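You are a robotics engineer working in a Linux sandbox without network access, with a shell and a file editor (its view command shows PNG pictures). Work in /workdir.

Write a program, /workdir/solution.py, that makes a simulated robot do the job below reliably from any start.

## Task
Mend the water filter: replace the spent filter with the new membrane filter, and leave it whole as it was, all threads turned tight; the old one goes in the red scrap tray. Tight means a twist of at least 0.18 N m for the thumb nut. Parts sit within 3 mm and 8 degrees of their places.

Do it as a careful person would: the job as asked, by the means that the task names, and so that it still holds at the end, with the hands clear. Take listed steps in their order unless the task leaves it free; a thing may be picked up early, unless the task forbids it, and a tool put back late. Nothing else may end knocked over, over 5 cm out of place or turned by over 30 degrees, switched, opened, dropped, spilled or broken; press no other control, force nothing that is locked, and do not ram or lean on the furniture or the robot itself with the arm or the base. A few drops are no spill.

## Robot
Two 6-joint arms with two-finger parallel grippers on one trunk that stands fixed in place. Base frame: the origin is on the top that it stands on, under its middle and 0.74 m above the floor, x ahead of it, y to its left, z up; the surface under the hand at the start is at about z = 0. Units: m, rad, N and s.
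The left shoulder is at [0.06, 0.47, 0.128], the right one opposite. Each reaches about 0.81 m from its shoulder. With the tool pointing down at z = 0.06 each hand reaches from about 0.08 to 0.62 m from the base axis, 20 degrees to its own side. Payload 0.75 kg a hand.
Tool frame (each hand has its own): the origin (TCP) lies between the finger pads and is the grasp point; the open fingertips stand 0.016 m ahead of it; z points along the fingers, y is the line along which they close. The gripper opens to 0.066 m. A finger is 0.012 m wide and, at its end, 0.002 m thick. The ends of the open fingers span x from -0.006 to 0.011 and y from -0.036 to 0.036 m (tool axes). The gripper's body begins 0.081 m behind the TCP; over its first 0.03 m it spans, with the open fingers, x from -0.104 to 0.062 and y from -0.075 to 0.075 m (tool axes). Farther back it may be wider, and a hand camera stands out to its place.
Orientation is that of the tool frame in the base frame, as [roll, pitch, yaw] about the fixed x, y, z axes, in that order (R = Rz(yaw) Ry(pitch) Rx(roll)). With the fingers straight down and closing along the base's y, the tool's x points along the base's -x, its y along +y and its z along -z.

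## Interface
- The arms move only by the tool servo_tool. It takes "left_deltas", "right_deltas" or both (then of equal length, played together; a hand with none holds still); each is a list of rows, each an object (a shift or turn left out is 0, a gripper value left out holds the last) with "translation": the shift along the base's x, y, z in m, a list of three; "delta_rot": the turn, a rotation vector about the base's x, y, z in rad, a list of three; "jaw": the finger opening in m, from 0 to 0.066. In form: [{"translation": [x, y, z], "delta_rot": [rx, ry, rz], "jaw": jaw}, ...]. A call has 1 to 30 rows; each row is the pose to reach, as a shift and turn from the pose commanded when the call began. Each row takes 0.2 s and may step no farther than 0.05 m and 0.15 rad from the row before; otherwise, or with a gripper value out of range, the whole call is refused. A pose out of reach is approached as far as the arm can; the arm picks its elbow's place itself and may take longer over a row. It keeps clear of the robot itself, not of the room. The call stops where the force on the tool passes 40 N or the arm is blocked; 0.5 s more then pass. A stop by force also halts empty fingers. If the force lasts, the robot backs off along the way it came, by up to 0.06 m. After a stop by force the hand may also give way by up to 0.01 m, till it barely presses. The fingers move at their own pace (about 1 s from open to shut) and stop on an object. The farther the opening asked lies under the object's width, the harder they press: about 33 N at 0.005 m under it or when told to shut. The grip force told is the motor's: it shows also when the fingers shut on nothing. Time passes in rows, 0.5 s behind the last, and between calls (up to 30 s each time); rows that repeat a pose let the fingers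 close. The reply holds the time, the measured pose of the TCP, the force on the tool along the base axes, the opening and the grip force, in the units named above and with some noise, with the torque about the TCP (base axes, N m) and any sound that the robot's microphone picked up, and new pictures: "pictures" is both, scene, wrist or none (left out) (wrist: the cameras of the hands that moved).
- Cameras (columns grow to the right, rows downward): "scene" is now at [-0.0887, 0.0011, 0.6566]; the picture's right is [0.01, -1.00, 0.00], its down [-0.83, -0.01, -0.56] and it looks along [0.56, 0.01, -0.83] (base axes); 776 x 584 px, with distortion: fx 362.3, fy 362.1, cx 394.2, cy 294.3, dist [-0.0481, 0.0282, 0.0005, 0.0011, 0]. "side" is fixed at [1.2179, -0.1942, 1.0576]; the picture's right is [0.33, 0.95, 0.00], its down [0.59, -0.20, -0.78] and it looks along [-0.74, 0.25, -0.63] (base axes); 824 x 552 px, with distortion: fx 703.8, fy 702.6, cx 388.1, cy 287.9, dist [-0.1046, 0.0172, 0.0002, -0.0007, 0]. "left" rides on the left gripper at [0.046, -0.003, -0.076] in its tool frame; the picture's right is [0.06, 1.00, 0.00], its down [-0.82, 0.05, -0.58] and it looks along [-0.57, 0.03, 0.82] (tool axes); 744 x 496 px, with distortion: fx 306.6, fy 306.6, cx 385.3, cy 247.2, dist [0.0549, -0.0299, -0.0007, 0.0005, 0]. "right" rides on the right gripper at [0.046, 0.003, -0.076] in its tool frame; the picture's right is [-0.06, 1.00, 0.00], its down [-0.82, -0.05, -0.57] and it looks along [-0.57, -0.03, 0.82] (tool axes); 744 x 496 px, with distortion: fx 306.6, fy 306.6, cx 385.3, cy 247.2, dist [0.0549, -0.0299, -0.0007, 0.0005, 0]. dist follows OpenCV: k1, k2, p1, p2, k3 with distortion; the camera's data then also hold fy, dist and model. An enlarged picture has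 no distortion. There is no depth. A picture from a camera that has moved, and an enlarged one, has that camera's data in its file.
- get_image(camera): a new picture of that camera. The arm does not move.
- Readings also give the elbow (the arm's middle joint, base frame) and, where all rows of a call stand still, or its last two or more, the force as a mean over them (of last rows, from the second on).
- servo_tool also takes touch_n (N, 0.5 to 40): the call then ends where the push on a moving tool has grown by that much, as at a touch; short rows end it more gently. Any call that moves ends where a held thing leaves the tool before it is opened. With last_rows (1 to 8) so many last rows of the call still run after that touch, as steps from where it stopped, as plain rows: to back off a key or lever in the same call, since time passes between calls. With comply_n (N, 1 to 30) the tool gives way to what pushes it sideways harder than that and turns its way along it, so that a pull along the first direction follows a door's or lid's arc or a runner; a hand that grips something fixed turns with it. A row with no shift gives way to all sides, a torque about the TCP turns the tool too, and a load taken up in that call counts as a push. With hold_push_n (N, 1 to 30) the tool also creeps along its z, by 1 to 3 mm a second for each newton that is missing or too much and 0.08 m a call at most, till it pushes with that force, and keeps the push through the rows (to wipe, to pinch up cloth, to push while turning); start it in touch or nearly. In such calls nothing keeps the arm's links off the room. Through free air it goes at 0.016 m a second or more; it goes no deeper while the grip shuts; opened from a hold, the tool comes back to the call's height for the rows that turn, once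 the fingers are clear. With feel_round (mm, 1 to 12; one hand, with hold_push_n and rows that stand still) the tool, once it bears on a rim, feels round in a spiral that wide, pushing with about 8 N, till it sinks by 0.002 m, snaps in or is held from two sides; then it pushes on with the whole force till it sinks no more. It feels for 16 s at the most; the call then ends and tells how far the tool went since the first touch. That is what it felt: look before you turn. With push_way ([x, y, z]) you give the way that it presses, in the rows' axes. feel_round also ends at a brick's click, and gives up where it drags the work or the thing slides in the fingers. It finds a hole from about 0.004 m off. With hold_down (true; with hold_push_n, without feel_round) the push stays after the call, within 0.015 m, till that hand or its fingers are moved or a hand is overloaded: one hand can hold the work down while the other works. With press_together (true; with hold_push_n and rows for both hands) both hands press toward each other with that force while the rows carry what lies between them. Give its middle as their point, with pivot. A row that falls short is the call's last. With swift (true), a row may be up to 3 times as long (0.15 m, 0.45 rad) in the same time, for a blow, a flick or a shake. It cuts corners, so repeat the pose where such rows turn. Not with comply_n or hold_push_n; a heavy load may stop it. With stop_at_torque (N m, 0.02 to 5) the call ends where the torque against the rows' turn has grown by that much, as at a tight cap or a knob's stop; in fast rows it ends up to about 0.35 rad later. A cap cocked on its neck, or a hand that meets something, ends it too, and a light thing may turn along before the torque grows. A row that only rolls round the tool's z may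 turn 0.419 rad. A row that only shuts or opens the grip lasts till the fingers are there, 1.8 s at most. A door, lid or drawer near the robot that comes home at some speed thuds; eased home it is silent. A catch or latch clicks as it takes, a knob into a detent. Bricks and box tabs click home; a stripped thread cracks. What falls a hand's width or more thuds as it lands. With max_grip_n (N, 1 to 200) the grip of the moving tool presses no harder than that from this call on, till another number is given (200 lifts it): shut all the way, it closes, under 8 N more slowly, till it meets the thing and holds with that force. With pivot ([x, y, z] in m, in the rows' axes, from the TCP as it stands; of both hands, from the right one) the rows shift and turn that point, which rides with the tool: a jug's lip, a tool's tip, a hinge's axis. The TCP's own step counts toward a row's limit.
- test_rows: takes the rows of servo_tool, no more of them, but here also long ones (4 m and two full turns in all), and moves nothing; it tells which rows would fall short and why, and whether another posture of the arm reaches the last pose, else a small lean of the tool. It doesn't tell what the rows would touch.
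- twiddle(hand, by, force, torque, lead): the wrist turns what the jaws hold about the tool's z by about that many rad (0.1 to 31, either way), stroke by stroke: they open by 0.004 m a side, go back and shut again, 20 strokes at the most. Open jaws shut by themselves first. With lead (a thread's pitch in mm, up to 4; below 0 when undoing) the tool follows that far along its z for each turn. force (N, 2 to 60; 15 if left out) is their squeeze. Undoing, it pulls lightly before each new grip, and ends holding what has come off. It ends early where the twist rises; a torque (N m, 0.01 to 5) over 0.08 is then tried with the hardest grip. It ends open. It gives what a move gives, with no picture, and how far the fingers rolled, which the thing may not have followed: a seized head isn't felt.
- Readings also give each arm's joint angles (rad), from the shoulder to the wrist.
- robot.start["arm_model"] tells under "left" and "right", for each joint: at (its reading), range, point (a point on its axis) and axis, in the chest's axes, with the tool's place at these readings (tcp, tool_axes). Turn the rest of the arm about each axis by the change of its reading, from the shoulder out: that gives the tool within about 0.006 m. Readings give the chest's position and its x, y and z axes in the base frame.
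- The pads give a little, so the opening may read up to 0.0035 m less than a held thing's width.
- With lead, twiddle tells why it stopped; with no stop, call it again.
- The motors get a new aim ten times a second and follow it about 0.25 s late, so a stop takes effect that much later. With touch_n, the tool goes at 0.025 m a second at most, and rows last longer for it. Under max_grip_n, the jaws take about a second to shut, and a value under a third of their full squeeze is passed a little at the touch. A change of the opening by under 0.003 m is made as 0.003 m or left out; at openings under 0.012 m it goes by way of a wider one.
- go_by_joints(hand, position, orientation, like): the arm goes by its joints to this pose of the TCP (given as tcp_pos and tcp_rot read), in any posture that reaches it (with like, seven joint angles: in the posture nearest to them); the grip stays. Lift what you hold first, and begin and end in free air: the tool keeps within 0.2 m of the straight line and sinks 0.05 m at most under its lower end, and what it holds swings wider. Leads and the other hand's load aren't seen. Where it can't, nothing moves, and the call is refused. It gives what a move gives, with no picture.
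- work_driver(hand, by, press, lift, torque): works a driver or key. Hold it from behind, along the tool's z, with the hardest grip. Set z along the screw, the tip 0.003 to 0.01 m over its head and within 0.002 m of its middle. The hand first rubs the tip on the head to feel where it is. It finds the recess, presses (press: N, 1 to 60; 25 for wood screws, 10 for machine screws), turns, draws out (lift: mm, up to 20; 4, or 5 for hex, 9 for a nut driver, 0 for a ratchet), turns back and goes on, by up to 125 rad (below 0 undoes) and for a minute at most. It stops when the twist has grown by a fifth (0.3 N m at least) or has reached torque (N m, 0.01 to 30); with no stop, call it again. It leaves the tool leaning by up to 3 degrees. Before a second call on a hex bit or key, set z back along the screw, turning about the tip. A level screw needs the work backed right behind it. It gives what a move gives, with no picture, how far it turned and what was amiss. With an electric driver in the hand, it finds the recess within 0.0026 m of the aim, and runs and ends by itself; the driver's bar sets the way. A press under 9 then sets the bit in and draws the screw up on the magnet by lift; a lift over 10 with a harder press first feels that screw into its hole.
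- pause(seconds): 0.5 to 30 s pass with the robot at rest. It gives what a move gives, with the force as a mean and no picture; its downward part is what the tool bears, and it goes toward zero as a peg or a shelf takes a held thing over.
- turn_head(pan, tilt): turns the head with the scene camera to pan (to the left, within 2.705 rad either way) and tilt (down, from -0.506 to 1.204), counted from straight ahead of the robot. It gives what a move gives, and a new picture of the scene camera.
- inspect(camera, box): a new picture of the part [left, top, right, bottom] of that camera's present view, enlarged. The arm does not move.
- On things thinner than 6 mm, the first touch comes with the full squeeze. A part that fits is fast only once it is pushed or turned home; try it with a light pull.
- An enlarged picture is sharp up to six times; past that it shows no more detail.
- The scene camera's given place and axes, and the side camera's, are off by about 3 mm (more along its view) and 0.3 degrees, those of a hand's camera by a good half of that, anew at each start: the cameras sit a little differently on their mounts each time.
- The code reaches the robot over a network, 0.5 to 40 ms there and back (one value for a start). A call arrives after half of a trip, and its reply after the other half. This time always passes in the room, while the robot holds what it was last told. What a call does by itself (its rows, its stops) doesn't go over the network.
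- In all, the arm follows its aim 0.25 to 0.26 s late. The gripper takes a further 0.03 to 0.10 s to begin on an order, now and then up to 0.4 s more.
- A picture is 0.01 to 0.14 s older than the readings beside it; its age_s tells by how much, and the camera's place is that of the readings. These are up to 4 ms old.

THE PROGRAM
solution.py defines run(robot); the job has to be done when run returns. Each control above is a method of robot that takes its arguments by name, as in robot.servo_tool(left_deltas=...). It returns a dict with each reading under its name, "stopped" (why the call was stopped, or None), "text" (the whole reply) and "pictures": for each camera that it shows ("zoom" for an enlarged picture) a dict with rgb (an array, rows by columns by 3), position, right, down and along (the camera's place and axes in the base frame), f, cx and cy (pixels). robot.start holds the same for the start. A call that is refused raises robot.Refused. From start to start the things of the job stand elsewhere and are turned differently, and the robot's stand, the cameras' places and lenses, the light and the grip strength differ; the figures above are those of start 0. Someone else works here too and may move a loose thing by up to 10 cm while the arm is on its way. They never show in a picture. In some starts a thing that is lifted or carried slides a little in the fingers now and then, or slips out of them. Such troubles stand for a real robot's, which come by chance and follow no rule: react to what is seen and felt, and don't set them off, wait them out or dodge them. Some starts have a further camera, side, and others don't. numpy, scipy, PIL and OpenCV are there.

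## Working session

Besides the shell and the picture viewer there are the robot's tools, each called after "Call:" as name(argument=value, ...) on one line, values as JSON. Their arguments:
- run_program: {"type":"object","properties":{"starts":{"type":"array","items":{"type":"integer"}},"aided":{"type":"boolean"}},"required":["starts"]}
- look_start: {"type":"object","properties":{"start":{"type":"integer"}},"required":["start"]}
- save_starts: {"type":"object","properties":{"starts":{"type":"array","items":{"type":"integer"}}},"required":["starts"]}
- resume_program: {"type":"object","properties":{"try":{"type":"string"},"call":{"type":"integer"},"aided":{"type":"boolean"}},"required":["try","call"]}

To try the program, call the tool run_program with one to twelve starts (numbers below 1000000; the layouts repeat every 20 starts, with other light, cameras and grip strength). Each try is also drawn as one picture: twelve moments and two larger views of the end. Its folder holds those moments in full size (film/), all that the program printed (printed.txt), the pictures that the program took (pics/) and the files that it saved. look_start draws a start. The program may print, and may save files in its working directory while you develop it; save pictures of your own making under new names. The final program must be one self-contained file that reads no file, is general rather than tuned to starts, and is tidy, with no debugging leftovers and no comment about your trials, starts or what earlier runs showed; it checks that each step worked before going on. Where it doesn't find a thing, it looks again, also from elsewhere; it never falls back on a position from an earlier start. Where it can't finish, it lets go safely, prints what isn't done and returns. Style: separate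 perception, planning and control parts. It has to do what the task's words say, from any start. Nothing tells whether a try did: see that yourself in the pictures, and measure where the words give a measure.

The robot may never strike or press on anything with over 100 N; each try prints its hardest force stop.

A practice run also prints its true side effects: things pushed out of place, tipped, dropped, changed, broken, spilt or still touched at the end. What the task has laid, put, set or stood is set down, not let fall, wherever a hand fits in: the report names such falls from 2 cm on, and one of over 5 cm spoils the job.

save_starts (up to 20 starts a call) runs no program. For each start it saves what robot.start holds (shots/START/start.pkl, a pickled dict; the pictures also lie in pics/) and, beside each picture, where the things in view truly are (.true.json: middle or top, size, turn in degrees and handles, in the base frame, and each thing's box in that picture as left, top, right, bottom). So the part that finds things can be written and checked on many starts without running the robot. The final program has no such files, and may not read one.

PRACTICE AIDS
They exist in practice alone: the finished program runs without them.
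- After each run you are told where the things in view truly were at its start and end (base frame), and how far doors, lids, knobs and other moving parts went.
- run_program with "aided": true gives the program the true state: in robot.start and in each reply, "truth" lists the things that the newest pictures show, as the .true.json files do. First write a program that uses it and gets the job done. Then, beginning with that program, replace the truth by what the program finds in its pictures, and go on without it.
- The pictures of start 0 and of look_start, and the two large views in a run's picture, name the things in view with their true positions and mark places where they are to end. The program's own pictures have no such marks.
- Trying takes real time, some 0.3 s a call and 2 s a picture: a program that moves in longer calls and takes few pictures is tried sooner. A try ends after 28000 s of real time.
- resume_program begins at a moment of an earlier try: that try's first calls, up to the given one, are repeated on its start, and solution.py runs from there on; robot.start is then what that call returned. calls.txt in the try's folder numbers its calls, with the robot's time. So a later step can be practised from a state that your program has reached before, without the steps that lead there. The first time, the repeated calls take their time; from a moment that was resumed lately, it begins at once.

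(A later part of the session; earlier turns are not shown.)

```bash
cd /workdir && grep "PRINT\|!!\|MISSED" runs/012_*/trace.txt | grep -v "None.*snap\|None.*pop\|is tight\|calls " | cut -c1-260
```

```text
runs/012_start52/trace.txt:#368 t563    MISSED [0.4 0.8 10.5][0.1 0.4 -0.0]
runs/012_start52/trace.txt:#692 t988      !! servo_tool stopped in row 3 (left hand): the force on the tool passed its limit at 40 N (the readings are from after the stop); the commanded pose is now the measured one snap
runs/012_start52/trace.txt:#692 t988 PRINT While trying to push the left pipe link on: the left arm was stopped in row 3 (left hand): the force on the tool passed its limit at 40 N (the readings are from after the stop); the commanded pose is now the measured 
runs/012_start53/trace.txt:#619 t878      !! servo_tool stopped in row 3 (left hand): the held thing left the tool; the commanded pose is now the measured one None
runs/012_start53/trace.txt:#619 t878 PRINT While trying to screw the left thumb nut tight: the left arm was stopped in row 3 (left hand): the held thing left the tool; the commanded pose is now the measured one.
runs/012_start54/trace.txt:#530 t754    MISSED [0.6 -0.6 10.1][-0.3 0.2 -0.0]
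runs/012_start54/trace.txt:#536 t759    MISSED [0.1 -0.4 10.2][-0.1 0.2 -0.0]
runs/012_start56/trace.txt:#303 t457      !! servo_tool stopped in row 6 (right hand): the held thing left the tool; the commanded pose is now the measured one None
runs/012_start56/trace.txt:#303 t457 PRINT While trying to put the new filter in: the right arm was stopped in row 6 (right hand): the held thing left the tool; the commanded pose is now the measured one.
runs/012_start56/trace.txt:#354 t534      !! servo_tool stopped in row 6 (right hand): the held thing left the tool; the commanded pose is now the measured one thud
runs/012_start56/trace.txt:#354 t534 PRINT While trying to put the clamp bar back: the right arm was stopped in row 6 (right hand): the held thing left the tool; the commanded pose is now the measured one.
runs/012_start56/trace.txt:#363 t544 PRINT While trying to put the clamp bar back: neither hand has a grip on the clamp bar.
runs/012_start56/trace.txt:#364 t544 PRINT While trying to put the clamp bar back: neither hand has a grip on the clamp bar.
runs/012_start56/trace.txt:#365 t544 PRINT While trying to put the clamp bar back: neither hand has a grip on the clamp bar.
runs/012_start56/trace.txt:#366 t544 PRINT While trying to put the clamp bar back: neither hand has a grip on the clamp bar.
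runs/012_start56/trace.txt:#367 t544 PRINT While trying to put the clamp bar back: neither hand has a grip on the clamp bar.
runs/012_start56/trace.txt:#367 t544 PRINT FAILED 8 put the clamp bar back
runs/012_start67/trace.txt:#361 t543    MISSED [0.1 -0.9 27.9][0.2 0.1 0.2]
runs/012_start68/trace.txt:#351 t520    MISSED [-0.1 -1.4 27.7][-0.4 -0.4 -0.0]
runs/012_start77/trace.txt:#653 t911 PRINT While trying to push the left pipe link on: the left pipe link is not seen in its place.
runs/012_start77/trace.txt:#667 t969 PRINT While trying to push the left pipe link on: the left pipe link is nowhere to be seen.
runs/012_start77/trace.txt:#679 t1028 PRINT While trying to push the left pipe link on: the left pipe link is nowhere to be seen.
runs/012_start77/trace.txt:#691 t1084 PRINT While trying to push the left pipe link on: the left pipe link is nowhere to be seen.
runs/012_start77/trace.txt:#703 t1146 PRINT While trying to push the left pipe link on: the left pipe link is nowhere to be seen.
runs/012_start77/trace.txt:#715 t1207 PRINT While trying to push the left pipe link on: the left pipe link is nowhere to be seen.
runs/012_start77/trace.txt:#715 t1207 PRINT FAILED 13 push the left pipe link on
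```

```bash
cd /workdir && cat src/f_plan.py src/b_kit.py
```

```text
# ======================================================================================
# Planning: grips, free ways, and places to put parts down
# ======================================================================================

PAD = np.array([0.0025, 0.0, 0.009])
FINGER_ROOM = 0.016
HOVER = 0.045
TRAVEL_SPEED, TRAVEL_ROOM = 0.13, 0.015


def keep_outs(scene):
    """The robot's own mast and shoulders, and whatever stands beyond the board."""
    robot = [Round([(0.062, 0), (0.062, 0.04)], "hidden", pose((0.02, 0, 0)), False),
             Round([(0.04, 0), (0.04, 0.8)], "hidden", pose((0.015, 0, 0)), False)]
    robot += [Round([(0.10, 0), (0.10, 0.2)], "hidden", pose((0.06, 0.47 * sign, 0)), False) for sign in (-1, 1)]
    beyond = block(0.6, 1.6, 0, 0.28, "hidden", (MAT_SIZE[0] / 2 + 0.32, 0), False)
    return [Body("robot", robot), Body("beyond the board", [beyond], scene.board.place)]


def ground_of(scene):
    """The table, with the board on it."""
    return Body("ground", [block(3, 3, -0.1, 0, "hidden", traced=False), *scene.board.solids], scene.board.place)


def across(first, second, height):
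    """The upright frame midway between two points, with its y along the line to the first."""
    middle, line = (first + second) / 2, first - second
    return upright((*middle[:2], height), np.arctan2(-line[0], line[1]))


def lift_of(part):
    """How far a part is lifted to be clear of its seat."""
    return max(HOVER, part.entry.height - part.seat[2, 3] + 0.025)


def drawn_back(tool, distance):
    """The tool, shifted upwards in the plane of its fingers."""
    closing = tool[:3, 1]
    return shifted(tool, distance * unit(EZ - closing * closing[2]))


class Groping:
    """Where to feel next for a seat that is not quite where it is seen; each miss rules some places out.
    A place is a shift along x and y, and the shift that a turn gives to the part's openings."""

    def __init__(self, entry):
        self.entry = entry
        spread = np.outer(np.linspace(0.3, 1.5, 400), [1, 1, 0.6 * (entry.span > 0)]) * MM
        self.places = np.random.default_rng(0).normal(size=spread.shape) * spread
        self.odds = np.ones(len(spread))
        self.scale = np.array([1, 1, entry.span])

    def enters(self, tried):
        x, y, spin = np.moveaxis(np.abs(tried[..., None, :] - self.places), -1, 0)
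        return 1 / (1 + (np.hypot(x + spin, y) / self.entry.play) ** 4)

    def next_step(self):
        x, y, spin = self.places[np.argmax(self.enters(self.places) @ self.odds)]
        return np.array([x, y, 0, 0, 0, spin / (self.entry.span or 1)])

    def missed(self, step):
        self.odds *= 1 - 0.8 * self.enters(step[[0, 1, 5]] * self.scale)


class Planner:
    def __init__(self, scene, arm):
        self.scene, self.arm = scene, arm
        self.rack_points = scene.rack.skin()
        self.gripper = Body("gripper", gripper_solids())
        self.gripper_points = self.gripper.skin(0.02)

    def load(self, opening, part=None, hold=None):
        """What moves with the tool, as bodies in the tool's frame."""
        bodies = [Body("hand", gripper_solids() + finger_bulk(opening))]
        return bodies + ([Body(part.name, part.solids, hold)] if part else [])

    def clearance(self, tools, load, without=(), ground=True, also=()):
        """The least distance from the load to anything else, for each pose of the tool."""
        things = [part for part in self.scene.parts if part.state in (FITTED, LOOSE) and part not in without]
        things += also
        points = np.vstack([apply(self.scene.rack.place, self.rack_points)]
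                           + [apply(part.place, part.points) for part in things]
                           + [apply(arm.pose, self.gripper_points) for arm in self.scene.arms if arm is not self.arm])
        corners = np.vstack([apply(body.place, body.skin(0.04)) for body in load])
        walls = keep_outs(self.scene) + [ground_of(self.scene)] * ground
        least = []
        for tool in tools:
            near = apply(inverse(tool), points[norm(points - tool[:3, 3]) < 0.25])
            least.append(min([body.distance(near).min(initial=1.0) for body in load]
                             + [wall.distance(apply(tool, corners)).min() for wall in walls]))
        return np.array(least)

    def reaches(self, tool, lift=0.0, bend=FAIR_BEND):
        return all(self.arm.chain.posture(raised(tool, height), bend=bend) is not None for height in {lift, 0.0})

    def inwards(self, tool):
        return unit((self.arm.chain.points[BASE] - tool[:3, 3]) * (1, 1, 0))

    def outward_heading(self, point):
        """The heading at which the wrist need not roll."""
        return float(np.arctan2(*(point - self.arm.chain.points[BASE])[1::-1]))

    def within_reach(self, tool):
        """The pose, drawn towards the shoulder as far as is needed to reach it."""
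        nearer = (shifted(tool, self.inwards(tool) * distance) for distance in np.arange(0, 0.12, 0.015))
        return next(filter(self.reaches, nearer), tool)

    def way_out(self, loaded):
        """A pose above the present one, or None. Where the reach ends the hand leans; a loaded one only a little."""
        tool = self.arm.pose
        axis = np.cross(EZ, self.inwards(tool))
        if loaded:
            options = [(raised(tool, HOVER * share), lean) for share, lean in ((1, 0), (1, 4), (0.6, 0), (1, 8), (0.3, 0))]
        else:
            options = [(drawn_back(tool, HOVER), lean) for lean in range(0, 30, 4)]
        return next(filter(self.reaches, (nudged(goal, np.r_[0, 0, 0, axis * lean * DEG]) for goal, lean in options)), None)

    def grip(self, part, places, heading, awkward=False):
        """The tool's pose in the part's frame that serves at all these places, or None. It leans as little
        as it can, and at the last place its camera looks as nearly along the heading as it can."""
        ways = np.arange(0, 360, 15) if part.round else (90, 270)
        leans = np.arange(-60, 65, 5) if awkward else np.arange(-35, 40, 5)
        sways = np.arange(-60, 70, 10) if awkward and part.grasp.pipe else [0]
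        options = []
        for way, lean, sway in grid(ways, leans, sways) * DEG:
            rotation = turn(EY * sway) @ pointing_down(way) @ turn(-EY * lean)
            grip = pose(EZ * part.grasp.height, rotation) @ pose(EZ * (-2 * MM if sway else part.grasp.depth) - PAD)
            askew = abs(np.arcsin((places[0] @ grip)[2, 1]))
            astray = abs(wrapped(heading_of(places[-1] @ grip) - heading))
            cost = abs(lean) + 0.05 * (lean < 0) + 2 * askew + 0.2 * astray
            options += [(cost, EASY_BEND, grip), (cost + 0.2, FAIR_BEND, grip)]
        load = self.load(part.grasp.width + FINGER_ROOM)
        for _, bend, grip in sorted(options, key=lambda option: option[0]):
            tools = [place @ grip for place in places]
            if all(self.reaches(tool, lift_of(part), bend) for tool in tools) and self.roomy(tools, load, part):
                return grip
        return None

    def roomy(self, tools, load, part):
        """Whether the gripper's body has room at these poses and above them, and the fingers just above them."""
        corners = np.vstack([solid.corners for solid in load[0].solids])
        return (ground_of(self.scene).distance(np.vstack([apply(tool, corners) for tool in tools])).min() > -3 * MM
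                and self.clearance(tools + [drawn_back(tool, HOVER) for tool in tools], [self.gripper]).min() > 0.008
                and self.clearance([drawn_back(tool, 0.008) for tool in tools], load, [part], False).min() > 0.002)

    def route(self, goal, load, without=()):
        """Joint angles that take the load to the goal: straight, over the top, or in front of the rack."""
        start = self.arm.pose
        room = min(TRAVEL_ROOM, 0.75 * self.clearance([start, goal], load, without).min())
        if room < -1 * MM:
            raise Trouble(f"the {self.arm.side} hand is not free to travel")
        options = [[goal]]
        for rise in (-1.0, 0.0, 0.03, 0.06, 0.10, 0.15, 0.20):
            height = max(start[2, 3], goal[2, 3]) + rise
            high = [self.within_reach(raised(tool, max(height - tool[2, 3], 0))) for tool in (start, goal)]
            options += [[high[0], goal], [high[1], goal], high + [goal]]
            for lane in self.scene.rack.place[0, 3] - np.array([0.072, 0.10, 0.13]):
                ahead = [shifted(tool, EX * min(lane - tool[0, 3], 0)) for tool in high]
                options += [[high[0], *ahead, high[1], goal], [high[0], ahead[0], high[1], goal],
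                            [high[0], ahead[1], high[1], goal]]
        known = {}
        length = lambda stops: sum(0.03 * (step > MM) + step for step in
                                   norm(np.diff([tool[:3, 3] for tool in [start] + stops], axis=0)))
        for stops in sorted(options, key=length):
            path = [(start, self.arm.joints)]
            for stop in stops:
                if stop is not goal and norm(difference(stop, path[-1][0])) < MM:
                    continue
                key = (path[-1][0].round(5).tobytes(), stop.round(5).tobytes())
                if key not in known:
                    line = self.arm.path_to(stop, TRAVEL_SPEED, path[-1])
                    clear = line and self.clearance([tool for tool, _ in line], load, without).min() >= room
                    known[key] = line if clear else None
                if known[key] is None:
                    break
                path += known[key] + known[key][-1:] * (stop is not goal)
            else:
                return [joints for _, joints in path[1:]]
        raise Trouble(f"the {self.arm.side} hand has no free way to {goal[:3, 3].round(3)}")

    def viewpoint(self, point, headings, load):
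        """A free pose of the tool from which its camera looks down at a point, along one of these headings."""
        for height, back in ((0.06, 0.04), (0.06, 0.01), (0.12, 0.04), (0.20, 0.06)):
            for heading in headings:
                tool = pose(point + EZ * height, pointing_down(heading)) @ pose(EX * back)
                if self.reaches(tool) and self.clearance([tool], load)[0] > TRAVEL_ROOM:
                    return tool
        raise Trouble(f"the {self.arm.side} hand has no view of {point.round(3)}")

    def parking(self, part, grip, taken=()):
        """A free place for a part where this grip can set it down; 'taken' are things yet to be put down."""
        scene = self.scene
        liked = apply(scene.rack.place, part.lay_by)
        others = [scene.rack, scene.ring(), *taken, *scene.loose(), *keep_outs(scene)]
        outline = part.points[::max(len(part.points) // 60, 1)]
        options = []
        for x, y, spin in grid(np.arange(-0.24, 0.12, 0.01), np.arange(-0.45, 0.46, 0.01),
                               [0] if part is scene.bar else [0, -np.pi / 2, np.pi / 2, np.pi]):
            place = scene.board.place @ upright((x, y, 0), spin - heading_of(grip) * part.round)
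            margins = scene.mat_margin(apply(place, outline))
            if margins.min() > 0.006 or margins.max() < -0.025:
                place[2, 3] = MAT_TOP * (margins.min() > 0)
                hard_to_see = margins.min() < 0 and part.material != "black"
                options.append((norm(place[:2, 3] - liked[:2]) + 0.01 * abs(spin) + 0.4 * hard_to_see, len(options), place))
        load = self.load(part.grasp.width + FINGER_ROOM)
        for _, _, place in sorted(options):
            points, tool = apply(place, outline), place @ grip
            if (all(thing.distance(points).min() > 0.018 for thing in others) and self.reaches(tool, 2 * HOVER, EASY_BEND)
                    and self.clearance([tool], load, ground=False, also=taken)[0] > 0.014):
                return place
        raise Trouble(f"there is no room to put the {part.name} down")

# ======================================================================================
# The kit and the fingers: what they look like. The rack's frame has its y along the row
# of filters and z = 0 on the table; a part's frame is at the middle of its underside
# ======================================================================================

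# name: redness, blueness, their spreads, least and greatest brightness (see colour_features)
MATERIALS = {
    "unknown": (0.0, 0.0, 9.0, 9.0, 0.0, 9.0),
    "hidden": (0.0, 0.0, 9.0, 9.0, 0.0, 9.0),
    "table": (0.04, -0.10, 0.09, 0.14, 4.7, 5.6),
    "mat": (-0.23, 0.25, 0.12, 0.12, 4.0, 5.25),
    "base": (-0.10, 0.05, 0.08, 0.08, 4.1, 5.2),
    "steel": (0.0, 0.03, 0.09, 0.09, 4.2, 5.6),
    "screw": (0.0, 0.0, 0.10, 0.11, 3.8, 5.6),
    "black": (0.0, 0.02, 0.14, 0.14, 2.5, 4.3),
    "white": (0.0, -0.01, 0.07, 0.08, 5.1, 5.6),
    "seal": (-0.6, 0.5, 0.35, 0.25, 4.5, 5.5),
    "blue": (-0.6, 0.5, 0.35, 0.25, 4.4, 5.5),
    "green": (-0.75, -0.45, 0.35, 0.2, 4.1, 5.3),
    "brown": (0.45, -0.55, 0.18, 0.3, 3.9, 5.2),
    "stained": (0.09, -0.07, 0.09, 0.10, 4.4, 5.5),
    "yellow": (0.13, -0.95, 0.12, 0.42, 4.7, 5.6),
    "cork": (0.35, -0.45, 0.16, 0.22, 4.3, 5.4),
    "red": (1.05, -0.05, 0.35, 0.18, 4.3, 5.5),
}
MATERIAL = {name: number for number, name in enumerate(MATERIALS)}
MATERIAL_TABLE = np.array(list(MATERIALS.values()), np.float32)
SPENT, FRESH = "brown", "yellow"
FITTED_COLOURS = ("white", "blue", SPENT, "green")

MAT_SIZE, MAT_TOP = np.array([0.3058, 0.6756]), 0.009
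RING_Y, RING_RADIUS, RING_TOP = -0.2602, 0.030, 0.0227
PITCH, STUD_Y, STUD_TOP, BASE_TOP = 0.063, 0.150, 0.176, 0.0422
FOOT_Z, FILTER_RADIUS, FILTER_SHOULDER, FILTER_HEIGHT, NIPPLE_RADIUS = 0.023, 0.024, 0.125, 0.149, 0.008
LABEL_HEIGHTS, LABEL_HALF_ANGLE = (0.040, 0.100), 79 * DEG
BAR_Z, BAR_SIZE = 0.1482, (0.0371, 0.3355, 0.009)
NUT_Z, NUT_RADIUS, NUT_HEIGHT, THREAD_Z, THREAD_LEAD = 0.1572, 0.0147, 0.017, 0.165, 0.00125
LINK_Z, PIPE_Z, PIPE_RADIUS = 0.158, 0.0256, 0.0075
TRAY_SIZE, TRAY_FLOOR = (0.1996, 0.104, 0.035), 0.004
SLOT_YS = PITCH * np.array([1.5, 0.5, -0.5, -1.5])


def board_solids():
    return [block(*MAT_SIZE + 0.08, -0.01, 0, "table", traced=False),
            block(*MAT_SIZE + 0.004, 0, MAT_TOP - 0.0002, "table", traced=False),
            block(*MAT_SIZE, MAT_TOP - 0.0002, MAT_TOP, "mat"),
            Round([(RING_RADIUS, MAT_TOP), (RING_RADIUS, RING_TOP)], "cork", pose((0, RING_Y, 0)))]


def rack_solids():
    solids = [block(0.0913, 0.3438, MAT_TOP, 0.0110, "hidden", traced=False),
              block(0.0913, 0.3438, 0.0110, 0.0112, "steel"),
              block(0.083, 0.335, 0.0112, BASE_TOP, "base", traced=False)]
    return solids + [Round([(0.007, BASE_TOP), (0.007, BAR_Z)], "steel", pose((0, y, 0))) for y in (-STUD_Y, STUD_Y)]


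def stud_solids():
    length = STUD_TOP - BAR_Z
    return [Round([(0.004, 0), (0.004, length - MM), (0.003, length)], "screw")]


def filter_solids(colour):
    radius, top, nipple = FILTER_RADIUS, FILTER_SHOULDER, NIPPLE_RADIUS
    return [Round([(radius - 0.0042, 0), (radius, 0.0042), (radius, BASE_TOP - FOOT_Z), (radius, top - 0.0042),
                   (radius - 0.0042, top)], colour, label=LABEL_HEIGHTS),
            Round([(nipple, top), (nipple, FILTER_HEIGHT - 0.0027), (nipple - 0.0015, FILTER_HEIGHT)],
                  "stained" if colour == SPENT else "white")]


def bar_solids():
    top = BAR_SIZE[2]
    holes = [(y, 0.0092) for y in SLOT_YS] + [(-STUD_Y, 0.0052), (STUD_Y, 0.0052)]
    return [block(*BAR_SIZE[:2], 0, top, "steel")] + [
        Round([(radius, top), (radius, top + 0.0001)], "unknown", pose((0, y, 0))) for y, radius in holes]


def nut_solids():
    return [Round([(0.0070, 0), (0.0070, 0.003)], "black", traced=False),
            Round([(0.0135, 0.003), (NUT_RADIUS, 0.0055), (NUT_RADIUS, 0.0160), (0.0139, NUT_HEIGHT)], "black")]


def link_solids():
    solids = [Round([(PIPE_RADIUS, -PITCH / 2), (PIPE_RADIUS, PITCH / 2)], "white",
                    pose((0, 0, PIPE_Z), turn(EX * np.pi / 2)))]
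    for y in (-PITCH / 2, PITCH / 2):
        solids.append(Round([(0.0125, 0.0046), (0.0125, 0.031), (0.0097, 0.034)], "white", pose((0, y, 0))))
        solids.append(Round([(0.01245, 0), (0.01245, 0.0046)], "seal", pose((0, y, 0))))
    return solids


def tray_solids():
    length, width, height = TRAY_SIZE
    return [Hull([(sx * (length / 2 - a - taper), sy * (width / 2 - b - taper), z) for sx in (-1, 1) for sy in (-1, 1)
                  for a, b in ((0.006, 0), (0, 0.006)) for z, taper in ((0, 0.002), (height, 0))], "red")]


BLADE = np.array([(8.7, 0.2, 16.7), (-1.4, -0.1, 15.95), (-22.3, 5.65, -42.2), (15.6, 17.7, -19.9)]) * MM


def on_both_fingers(corners, opening, material, traced=False):
    return [Hull((corners + (0, opening / 2, 0)) * (1, side, 1), material, traced) for side in (-1, 1)]


def finger_solids(opening, traced=False):
    """The fingers as the hand's camera sees them, in the tool's frame; only the blades have a known outline."""
    back = np.array([(8, 3, 9), (-1, 2, 10), (19, 7, -27), (19, 60, -27), (24, 7, -81), (24, 60, -81),
                     (-24, 7, -42), (-30, 7, -81), (-30, 60, -81)]) * MM
    return (on_both_fingers(BLADE, opening, "black" if traced else "hidden", traced)
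            + on_both_fingers(back[2:] if traced else back, opening, "hidden"))


def finger_bulk(opening):
    """The room that the fingers need."""
    corners = np.vstack([BLADE, grid([-0.030, 0.024], [0, 0.042], [-0.081]), grid([-0.003, 0.010], [0.003], [0.016])])
    return on_both_fingers(corners, opening, "hidden")


def gripper_solids():
    """The gripper's body and its camera, in the tool's frame."""
    return [block(0.166, 0.150, -0.20, -0.081, "hidden", (-0.021, 0), False),
            block(0.055, 0.050, -0.10, -0.064, "hidden", (0.055, 0), False)]
```

View /workdir/runs/012_start56/film.png

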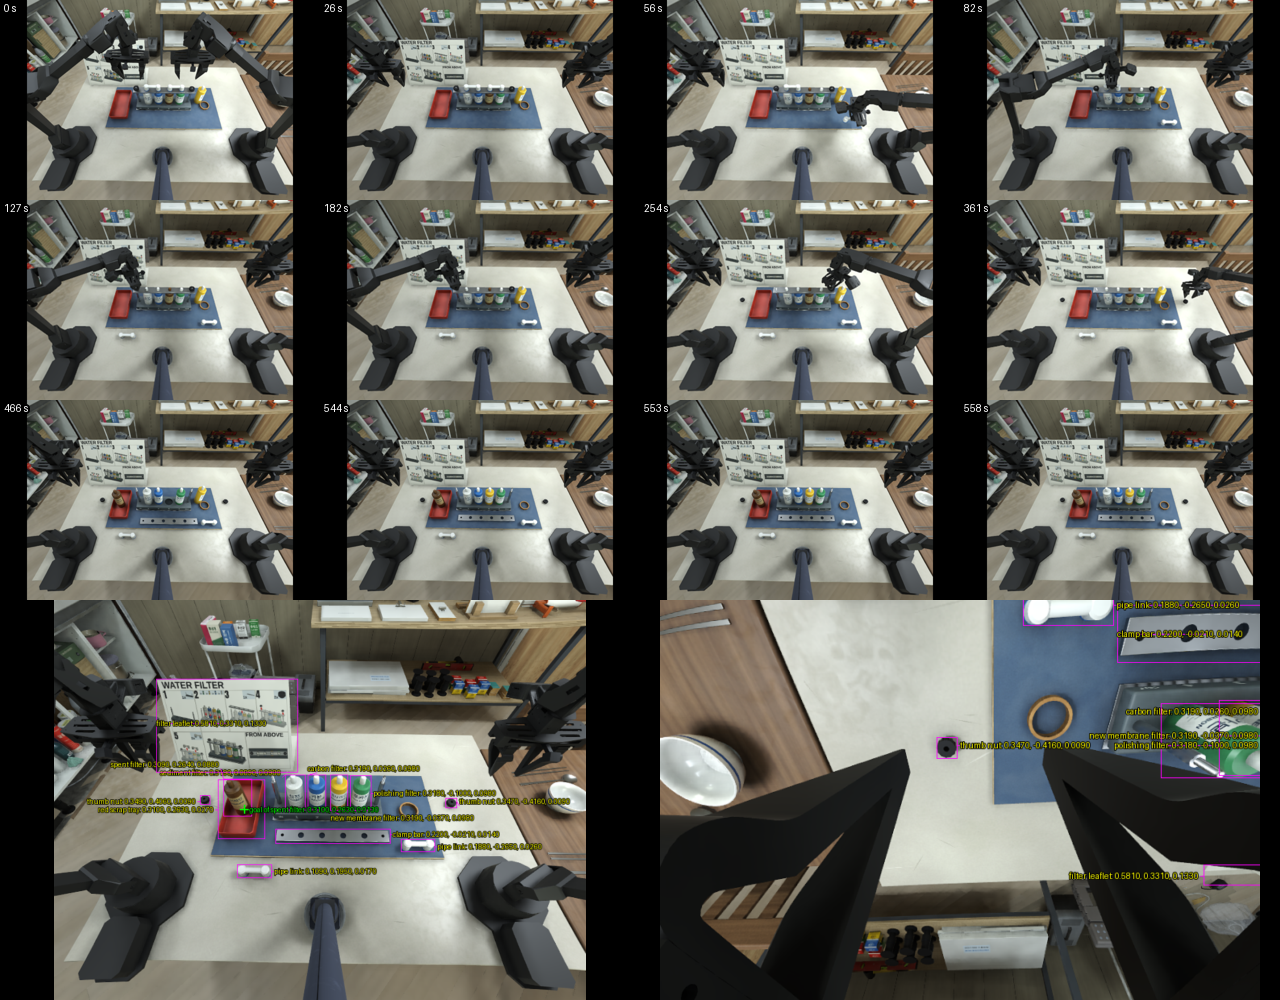

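```bash
cd /workdir && sed -n '/===== 8/,$p' runs/012_start56/trace.txt | cut -c1-230 | head -50; grep -n "clamp bar err" runs/012_start56/trace.txt | cut -c1-220 | sed -n 1,14p
```

```text
#343 t512 ===== 8 put the clamp bar back
#344 t520 r go [-119.4 -29.5 69.8] miss [0.9 0.9 2.0][0.1 0.0 -0.2] q [ 1.21  0.32  1.68  0.12  0.99 -0.38] lean 10
#345 t520 r look True 0.95/736 corr [0.4 -0.1 0.5][-0.1 -0.1 -0.1] | clamp bar err[-0.4 0.4 -0.5] z9.0 tilt 0.0/0 yaw 0.1/0 1.00/394;
#346 t522 r move [-119.6 -28.9 38.3] miss [0.2 -0.6 0.1][0.2 -0.0 -0.0]
#347 t522 r look True 0.96/746 corr [0.3 -0.1 0.1][-0.0 0.0 0.0] | clamp bar err[-0.3 0.2 -0.5] z9.0 tilt 0.0/0 yaw 0.1/0 0.95/414;
#347 t522 r settle [0.0 -0.6 0.0][0.2 -0.1 -0.0] -> [0.0 -0.6 0.0][0.2 -0.1 -0.0]
#348 t524 r move [-119.7 -29.4 28.7] miss [0.3 -0.3 -1.9][0.1 -0.1 0.0]
#349 t525 r settle [0.3 -0.3 -1.9][0.1 -0.1 0.0] -> [0.4 0.1 -0.4][0.2 -0.1 0.0]
#351 t527 r grip (0,) moved [0.3 -0.1 0.3][-0.1 0.0 -0.1] w 0.0376
#352 t530 r move [-118.9 -28.7 76.5] miss [-0.5 -1.2 3.7][0.5 -0.1 0.3]
#353 t530 r look True 0.86/257 corr [-0.0 -0.0 -0.2][-0.0 -0.0 -0.0] | clamp bar err[0.0 0.1 -0.0] z58.4 tilt 0.8/1 yaw -0.3/0 0.98/411; hold [0.0 0.1 -0.6][-0.5 -0.0 0.2]
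#354 t534      !! servo_tool stopped in row 6 (right hand): the held thing left the tool; the commanded pose is now the measured one thud
#354 t534 PRINT While trying to put the clamp bar back: the right arm was stopped in row 6 (right hand): the held thing left the tool; the commanded pose is now the measured one.
#356 t535 r grip (0,) moved [0.0 -0.1 -0.2][-0.0 0.0 0.0] w 0.0
#357 t536 r grip (0.0531,) moved [-0.3 -0.6 -0.6][-0.2 0.1 0.1] w 0.0532
#358 t538 r move [-78.6 -5.6 238.4] miss [0.5 1.8 5.0][0.4 -0.2 0.2]
#360 t544 r go [-79.4 -364.2 300.7] miss [-0.1 1.0 -0.7][-0.1 0.0 -0.1] q [ 0.47 -0.47  1.77  0.05  1.85  0.48] lean 0
#363 t544    find True loose clamp bar:-
#363 t544    recovered
#363 t544 PRINT While trying to put the clamp bar back: neither hand has a grip on the clamp bar.
#364 t544    recovered
#364 t544 PRINT While trying to put the clamp bar back: neither hand has a grip on the clamp bar.
#365 t544    recovered
#365 t544 PRINT While trying to put the clamp bar back: neither hand has a grip on the clamp bar.
#366 t544    recovered
#366 t544 PRINT While trying to put the clamp bar back: neither hand has a grip on the clamp bar.
#367 t544    recovered
#367 t544 PRINT While trying to put the clamp bar back: neither hand has a grip on the clamp bar.
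#367 t544 PRINT FAILED 8 put the clamp bar back
#367 t544 PRINT calls 367 clock 543.9 real 2170
234:#245 t370 r look True 0.95/664 corr [0.7 -0.1 -0.1][-0.1 0.1 0.0] | clamp bar err[-0.2 -0.1 -0.3] z148.2 tilt 0.0/0 yaw -0.5/0 0.94/211;
236:#247 t372 r look True 0.93/712 corr [0.0 0.1 0.4][-0.0 0.0 0.0] | clamp bar err[-0.2 -0.0 -0.2] z148.2 tilt 0.0/0 yaw -0.4/0 0.89/226;
244:#254 t380 r look True 0.97/250 corr [0.0 -0.1 -0.1][0.0 0.0 -0.0] | clamp bar err[-0.0 0.6 -0.1] z196.3 tilt 1.1/1 yaw -0.6/0 0.96/400; hold [-0.0 -0.1 -0.1][0.4 0.5 -0.2]
246:#256 t384 r look True 0.91/264 corr [0.2 -0.3 -0.5][-0.1 -0.1 -0.0] | clamp bar err[-0.4 -0.1 -0.9] z50.6 tilt 0.8/1 yaw -0.6/0 0.98/407; hold [-0.0 0.1 -0.3][-0.3 0.6 0.0]
248:#258 t386 r look True 0.93/242 corr [0.2 -0.3 -0.2][0.0 0.1 -0.1] | clamp bar err[0.1 -0.3 -1.1] z11.4 tilt 0.7/0 yaw 0.0/0 0.97/404; hold [-0.1 0.1 -0.1][-0.6 0.5 0.1]
255:#265 t393 r look True 0.96/767 corr [0.2 -0.5 0.4][-0.1 0.0 0.0] | clamp bar err[-0.4 0.1 -0.5] z9.0 tilt 0.0/0 yaw 0.0/0 0.99/382;
337:#345 t520 r look True 0.95/736 corr [0.4 -0.1 0.5][-0.1 -0.1 -0.1] | clamp bar err[-0.4 0.4 -0.5] z9.0 tilt 0.0/0 yaw 0.1/0 1.00/394;
339:#347 t522 r look True 0.96/746 corr [0.3 -0.1 0.1][-0.0 0.0 0.0] | clamp bar err[-0.3 0.2 -0.5] z9.0 tilt 0.0/0 yaw 0.1/0 0.95/414;
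345:#353 t530 r look True 0.86/257 corr [-0.0 -0.0 -0.2][-0.0 -0.0 -0.0] | clamp bar err[0.0 0.1 -0.0] z58.4 tilt 0.8/1 yaw -0.3/0 0.98/411; hold [0.0 0.1 -0.6][-0.5 -0.0 0.2]
```

```bash
cd /workdir && cat src/d_scene.py
```

```text
# ======================================================================================
# Perception: the scene, with where each thing is believed to be
# ======================================================================================

FITTED, LOOSE, HELD, LOST = "fitted", "loose", "held", "lost"
STANDING = np.eye(4)
SIDES = {"left": 1, "right": -1}

# Where a part is pinched, above its underside, and how wide it is there; how much deeper the middle
# of the pads goes; and whether it is a level pipe there, which can also be taken from the side
Grasp = collections.namedtuple("Grasp", "height width depth pipe", defaults=(0.0, False))
# The height at which a part begins to enter its seat, how far to the side it may then be,
# and how far from its middle its two openings are
Entry = collections.namedtuple("Entry", "height play span")


class Part(Body):
    """A thing that can move. 'seat' is its place in the rack's frame. 'rests' are the ways it
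    can lie on a flat top, each with the turn after which it looks the same (0: any turn).
    'lay_by' is the spot, in the rack's frame, near which it is best put aside."""

    def __init__(self, name, solids, material, rests, seat=None, grasp=None, entry=None, lay_by=None):
        super().__init__(name, solids)
        self.material, self.rests, self.seat = material, rests, seat
        self.grasp, self.entry, self.lay_by = grasp, entry, lay_by
        self.state = LOST if seat is None else FITTED
        self.points = self.skin()
        low, high = self.points.min(0), self.points.max(0)
        self.middle, self.size = (low + high) / 2, float(np.median(high - low))
        self.round = rests[0][1] == 0

    @property
    def centre(self):
        return apply(self.place, self.middle)

    @property
    def tilt(self):
        return angle_between(self.place[:3, 2], EZ)

    @property
    def stands(self):
        return self.tilt < 20 * DEG

    def level(self, way):
        """The height of the opening that is the last to get anywhere on the way up (1) or down (-1)."""
        return self.place[2, 3] - way * abs(self.place[2, 1]) * self.entry.span

    def stand_in(self, place):
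        """A twin of the part at a place where it is going to be."""
        twin = copy.copy(self)
        twin.place = place
        return twin

    def core(self, count=100):
        """Some points just under the surface where that has the part's own colour, and its normals there."""
        points = np.vstack([solid.skin() for solid in self.solids if solid.material == self.material])
        low, high = self.solids[0].label or (np.inf, np.inf)
        points = points[(points[:, 2] < low) | (points[:, 2] > high)]
        points = points[np.random.default_rng(0).permutation(len(points))[:count]]
        body = Body(self.name, self.solids)
        normals = unit(np.array([body.distance(points + MM * axis) - body.distance(points - MM * axis)
                                 for axis in np.eye(3)]).T)
        return points - 2 * MM * normals, normals


def on_its_side(axis, height):
    return pose((0, 0, height), turn(axis * np.pi / 2))


def new_filter(name, colour, seat=None, lay_by=(-0.08, 0.17, 0)):
    rests = [(STANDING, 0), (on_its_side(EY, FILTER_RADIUS), 2 * np.pi)]
    return Part(name, filter_solids(colour), colour, rests, seat, Grasp(0.138, 2 * NIPPLE_RADIUS),
                Entry(BASE_TOP, 2 * MM, 0), lay_by)


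def level_freedom(members, position, shift, spin=0.0):
    return Freedom(members, pose(position), [shift, shift, 0, 0, 0, spin])


def camera_freedom(view):
    """A fixed camera may be a little off its told place."""
    spread, error = np.repeat([3 * MM, 0.3 * DEG], 3), inverse(view.told) @ view.place
    freedom = Freedom([view], view.place, spread)
    freedom.moved = np.r_[error[:3, 3], turn_vector(error[:3, :3])] / spread
    return freedom


class Scene:
    def __init__(self):
        self.board = Body("board", board_solids())
        self.rack = Body("rack", rack_solids())
        self.tray = Part("scrap tray", tray_solids(), "red", [(STANDING, np.pi)])
        self.fresh = new_filter("new filter", FRESH, lay_by=(-0.065, -0.30, 0))
        self.bar = Part("clamp bar", bar_solids(), "steel", [(STANDING, np.pi)], pose((0, 0, BAR_Z)),
                        Grasp(0.0085, BAR_SIZE[0]), Entry(STUD_TOP, 1.2 * MM, STUD_Y), (-0.12, -0.035, 0))
        self.studs, self.nuts, self.links = {}, {}, {}
        for side, sign in SIDES.items():
            self.studs[side] = Part(f"{side} stud", stud_solids(), "screw", [(STANDING, 0)],
                                    pose((0, sign * STUD_Y, BAR_Z)))
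            self.nuts[side] = Part(f"{side} thumb nut", nut_solids(), "black",
                                   [(STANDING, 0), (on_its_side(EY, NUT_RADIUS), np.pi)],
                                   pose((0, sign * STUD_Y, NUT_Z)), Grasp(0.0115, 2 * NUT_RADIUS),
                                   Entry(STUD_TOP, 1.0 * MM, 0), (0.03, sign * 0.41, 0))
            self.links[side] = Part(f"{side} pipe link", link_solids(), "white",
                                    [(STANDING, np.pi), (on_its_side(EY, 0.0125), 2 * np.pi)],
                                    pose((0, sign * PITCH, LINK_Z)), Grasp(PIPE_Z, 2 * PIPE_RADIUS, 0.0076, True),
                                    Entry(FOOT_Z + FILTER_HEIGHT, 1.3 * MM, PITCH / 2), (-0.13, sign * 0.23 - 0.035, 0))
        self.filters = [new_filter("spent filter" if colour == SPENT else f"{colour} filter", colour, np.eye(4))
                        for colour in FITTED_COLOURS]
        self.spent = self.filters[FITTED_COLOURS.index(SPENT)]
        self.parts = [self.tray, self.fresh, self.bar, *self.filters,
                      *self.studs.values(), *self.nuts.values(), *self.links.values()]
        self.stock(FITTED_COLOURS)
        for part in self.assembly()[1:]:
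            part.place = self.seat_of(part)
        self.rack_doubt = 3 * MM
        self.label_votes = np.zeros(180)
        self.arms = []

    def stock(self, colours):
        """Gives the filters their slots, from left to right."""
        self.filters.sort(key=lambda part: colours.index(part.material))
        for part, y in zip(self.filters, SLOT_YS):
            part.seat = pose((0, y, FOOT_Z))
            part.place = self.seat_of(part)
        self.fresh.seat = self.spent.seat

    def put_rack(self, place):
        step = place @ inverse(self.rack.place)
        for body in self.assembly():
            body.place = tidied(step @ body.place)

    def seat_of(self, part):
        return self.rack.place @ part.seat

    def assembly(self):
        return [self.rack] + [part for part in self.parts if part.state == FITTED]

    def bodies(self, without=()):
        things = [self.board, self.rack] + [part for part in self.parts if part.state != LOST]
        return [thing for thing in things if thing not in without]

    def screens(self, without=None):
        """The hands, which hide what is behind them."""
        return [Body("hand", gripper_solids() + finger_solids(arm.width), arm.pose)
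                for arm in self.arms if arm is not without]

    def loose(self):
        return [part for part in self.parts if part.state == LOOSE]

    def ring(self):
        return Body("ring", self.board.solids[-1:], self.board.place)

    def in_slots(self):
        """The filters that are in the rack, from left to right."""
        return [self.fresh if part is self.spent and self.fresh.state == FITTED else part for part in self.filters]

    def mat_margin(self, points):
        """How far points lie inside the mat's edge."""
        return np.min(MAT_SIZE / 2 - np.abs(apply(inverse(self.board.place), points)[..., :2]), axis=-1)

    def rack_freedom(self, doubt):
        return level_freedom(self.assembly(), self.rack.place[:3, 3], doubt, doubt / STUD_Y)

    def engaged(self, part):
        """Whether a part is on or in its seat, with all its openings."""
        return norm((part.place - self.seat_of(part))[:2, 3]) < 5 * MM and part.level(-1) < part.entry.height - 2 * MM

    def has_room(self, part):
        """Whether a loose part is clear of the other things; the board's ring and the tray are hollow."""
        others = self.bodies([part, self.board, self.tray] + [self.spent] * (part is self.tray))
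        return all(body.distance(apply(part.place, part.points)).min() > -4 * MM for body in others)

    def in_tray(self, part):
        return bool(np.all(np.abs(apply(inverse(self.tray.place), part.centre)[:2]) < np.array(TRAY_SIZE[:2]) / 2))

    def mat_in(self, view):
        """Rough places of the board's blue mat in a picture of the whole table; either end of it may be hidden."""
        cells = grid(np.arange(0.0, 0.8, 0.004), np.arange(-0.7, 0.7, 0.004), [MAT_TOP]).reshape(350, 200, 3)
        pixels = view.pixels_of(cells)
        blue = (likeness(colour_features(view.colours(pixels)), MATERIAL["mat"]) > 0.1) & view.contains(pixels)
        blue = cv2.morphologyEx(blue.astype(np.uint8), cv2.MORPH_OPEN, np.ones((4, 4)))
        count, labels, sizes, _ = cv2.connectedComponentsWithStats(cv2.dilate(blue, np.ones((5, 5))))
        if count < 2:
            return []
        patch = cells[(labels == 1 + np.argmax(sizes[1:, -1])) & (blue > 0)]
        (x, y), sides, angle = cv2.minAreaRect(patch[:, :2].astype(np.float32))
        middle = upright((x, y, 0), wrapped(4 * angle * DEG) / 4)
        return [middle @ pose(EY * end * (MAT_SIZE[1] - max(sides)) / 2) for end in (0, 1, -1)]

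    def find_board(self, view):
        """Puts the board where it fits a picture of the whole table best: near its last place, or on the blue."""
        trials = []
        for self.board.place in [self.board.place] + self.mat_in(view):
            view.place = view.told
            freedoms = [camera_freedom(view), level_freedom([self.board], self.board.place[:3, 3], 0.02, 0.05)]
            count = agreement(fit([(view, [self.board])], freedoms, (24, 12, 6)), [self.board])[1]
            trials.append((count, Layout([view, self.board])))
        max(trials, key=lambda trial: trial[0])[1].restore()

    def survey(self, view):
        """Finds the board and the rack in a picture of the whole table, and tells whether it did."""
        before = Layout([self.board] + self.assembly())
        self.find_board(view)
        board, eye = self.board.place, view.place
        for spot in sorted(grid(*[np.arange(-3, 4) * 0.04] * 2, [0]), key=norm):
            self.board.place, view.place = board, eye
            self.put_rack(board @ pose(spot))
            for doubt, reaches in ((0.03, (24, 12, 6)), (0.005, (6, 3))):
                freedoms = [camera_freedom(view), level_freedom([self.board], board[:3, 3], 0.005, 0.02)]
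                outlines = fit([(view, self.bodies())], freedoms + [self.rack_freedom(doubt)], reaches)
                if self.spent.state == FITTED:
                    self.stock(self.colours_in_rack(view))
            if agreement(outlines, [self.board])[0] > 0.35 and agreement(outlines, self.assembly())[0] > 0.5:
                self.rack_doubt = 3 * MM
                return True
        before.restore()
        return False

    def register(self, view):
        """Corrects the place of a fixed camera by what it shows, and gives the outlines in it."""
        return fit([(view, self.bodies())], [camera_freedom(view)], (12, 6, 3))

    def colours_in_rack(self, view):
        angle, z = grid(np.arange(24) * np.pi / 12, [0.024, 0.030, 0.106, 0.112]).T
        ring = np.c_[FILTER_RADIUS * np.cos(angle), FILTER_RADIUS * np.sin(angle), z]
        suits = []
        for part in self.filters:
            features, shown = shown_colours(view, self.bodies(), apply(part.place, ring))
            suits.append([likeness(features[shown], MATERIAL[colour]).sum() for colour in FITTED_COLOURS])
        return [FITTED_COLOURS[index] for index in linear_sum_assignment(suits, maximize=True)[1]]

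    def candidates(self, evidence, part, around, reach, count):
        """Resting places of a part, within reach of a point, at which its colour shows; best first."""
        step = max(min(part.size / 5, 0.012), reach / 45)
        span = np.arange(-reach, reach + step, step)
        spots = grid(around[0] + span, around[1] + span, [0.0])
        spots = spots[apply(inverse(self.board.place), spots)[:, 0] < MAT_SIZE[0] / 2 + 0.03]
        spots[:, 2] = MAT_TOP * (self.mat_margin(spots) > 0)
        found = []
        points, normals = part.core()
        for rest, period in part.rests:
            for yaw in np.arange(-period / 2, period / 2 + 0.01, 15 * DEG):
                place = upright((0, 0, 0), yaw) @ rest
                place = shifted(place, -apply(place, part.middle) * (1, 1, 0))
                score = evidence.score(spots[:, None] + apply(place, points), normals @ place[:3, :3].T, part.size)
                for _ in range(3):
                    best = np.argmax(score)
                    found.append((score[best], shifted(place, spots[best]), spots[best], id(rest)))
                    score[norm(spots - spots[best]) < part.size] = -1
        chosen = []
        for trial in sorted(found, key=lambda trial: -trial[0]):
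            if trial[0] > 0.04 and all(norm(trial[2] - c[2]) > part.size or trial[3] != c[3] for c in chosen):
                chosen.append(trial)
        return [trial[1] for trial in chosen[:count]]

    def find(self, view, part):
        """Searches a picture for a part: in its seat, near its last place and all over the table.
        Tells whether it is there."""
        bodies = self.bodies([part]) + self.screens() + [part]
        evidence = Evidence(view, bodies[:-1], part.material)
        trials = [(place, LOOSE) for around, reach in ((part.centre, 0.15), (self.board.place[:3, 3], 0.45))
                  for place in self.candidates(evidence, part, around, reach, 4)]
        if part.seat is not None and not any(other.seat is part.seat for other in self.assembly()[1:]):
            trials.append((self.seat_of(part), FITTED))
        best = (0.0, part.place, part.state)
        for part.place, state in trials:
            scale = view.focal[0] / norm(part.centre - view.place[:3, 3])
            for doubt in (0.012, 0.006):
                freedom = level_freedom([part], part.centre, doubt, 12 * doubt)
                if state == FITTED:
                    freedom = Freedom([part], part.place, [0.5 * MM, 0.5 * MM, doubt / 2, 0, 0, 0])
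                sweep(view, bodies, freedom, min(2.5 * doubt * scale, 50), [part])
            share, count = agreement(fit([(view, bodies)], [freedom], (6, 3), [part]), [part])
            framed = view.contains(view.pixels_of(apply(part.place, part.points))).mean() > 0.8
            if share > 0.62 and count >= 12 and framed and (state == FITTED or self.has_room(part)):
                best = max(best, (share * count ** 0.3, part.place, state), key=lambda trial: trial[0])
        score, part.place, part.state = best
        return score > 0

    def read_label(self, view):
        """Adds what a picture shows of the new filter's label, and turns the filter's frame so that
        the label faces its -x. Tells how uncertain that turn still is."""
        angles = np.arange(180) * 2 * DEG
        z, angle = grid(np.linspace(*LABEL_HEIGHTS, 9)[1:-1], angles).T
        out = np.c_[np.cos(angle), np.sin(angle), 0 * z]
        points = apply(self.fresh.place, out * FILTER_RADIUS + np.outer(z, EZ))
        features, shown = shown_colours(view, self.bodies() + self.screens(), points)
        eye = apply(inverse(self.fresh.place), view.place[:3, 3]) * (1, 1, 0)
        facing = np.clip(np.sum(unit(eye - out * FILTER_RADIUS) * out, axis=1) - 0.3, 0, 0.5)
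        yellow = np.clip((features[:, 0] - features[:, 1] - 0.25) / 0.3, 0, 1)
        sharpness = view.focal[0] / norm(self.fresh.centre - view.place[:3, 3]) / 500
        self.label_votes += np.mean(((1 - 2 * yellow) * facing * shown).reshape(180, -1), axis=1) * sharpness
        label = np.where(np.abs(wrapped(angles - np.pi)) < LABEL_HALF_ANGLE, 1.0, -1.0)
        scores = np.array([np.roll(label, shift) @ self.label_votes for shift in range(180)])
        best = int(np.argmax(scores))
        self.fresh.place = self.fresh.place @ upright((0, 0, 0), angles[best])
        self.label_votes = np.roll(self.label_votes, -best)
        return float(np.abs(wrapped(angles[scores > scores[best] - 0.6] - angles[best])).max())


Fit = collections.namedtuple("Fit", "count share rack_share outlines layout cover surprising")


class Sighting:
    """The search for where a hand was when it took a picture. 'riders' move with it, the fingers first;
    'doubt' is the covariance of its expected pose; free() gives the freedoms of parts that may be a little off."""

    def __init__(self, scene, view, bodies, riders, doubt, free):
        self.scene, self.view, self.bodies, self.free = scene, view, bodies, free
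        self.fingers, self.riders = riders[0], [view] + riders
        self.fixed = [body for body in bodies if body not in riders]
        self.spread = 1.5 * np.linalg.cholesky(doubt)
        self.expected = Layout([view] + bodies)
        self.best = None

    def move_hand(self, step):
        for rider in self.riders:
            rider.place = tidied(step @ rider.place)

    def refine(self, spread, rack_doubt, surprising=False):
        """Fits everything from where it now is, and keeps the result if it is clearly the best so far."""
        scene, hand = self.scene, Freedom(self.riders, pose(self.fingers.place[:3, 3]), spread)
        reaches = (24, 12, 6, 3) if norm(hand.spread[:3]).max() > 2 * MM else (12, 6, 3)
        outlines = fit([(self.view, self.bodies)], [hand, scene.rack_freedom(rack_doubt), *self.free()], reaches)
        share, count = agreement(outlines, self.fixed)
        if self.best is None or count > 1.05 * self.best.count + 10:
            rack_hits = on_edges(outlines, scene.assembly())
            self.best = Fit(count, share, rack_hits.mean() if len(rack_hits) > 40 else 1.0, outlines,
                            Layout([self.view] + self.bodies), hand.cover, surprising)

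    def near_expected(self, widening):
        self.expected.restore()
        spin = widening * norm(self.spread[3:]).max()
        if spin > 0.8 * DEG:
            self.move_hand(coarse_turn(self.view, self.bodies, 2.5 * spin) @ inverse(self.view.place))
        self.refine(widening * self.spread, widening * self.scene.rack_doubt, widening > 1)

    def guesses(self):
        """Tries one guess after the other. The rack's long edges tell little about a shift along it."""
        yield self.near_expected(1)
        self.best.layout.restore()
        sweep(self.view, self.bodies, self.scene.rack_freedom(2.5 * MM), 20, self.scene.assembly())
        yield self.refine(self.spread, 0.5 * MM)
        yield self.near_expected(3)
        self.best.layout.restore()
        tool = self.fingers.place
        for distance in np.array([6, -6, 12, -12, 18, -18]) * MM:
            self.expected.restore()
            self.move_hand(shifted(tool, self.scene.rack.place[:3, 1] * distance) @ inverse(self.fingers.place))
            yield self.refine(np.repeat([4 * MM, 1 * DEG], 3), self.scene.rack_doubt, surprising=True)

    def search(self):
        """Puts all things where the picture shows them and gives that fit; None if it is not as expected."""
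        for _ in self.guesses():
            if self.best.share > 0.5 and self.best.rack_share > 0.7:
                break
        believed = self.best.share > 0.5 and self.best.count > 50
        (self.best.layout if believed else self.expected).restore()
        return self.best if believed else None
```

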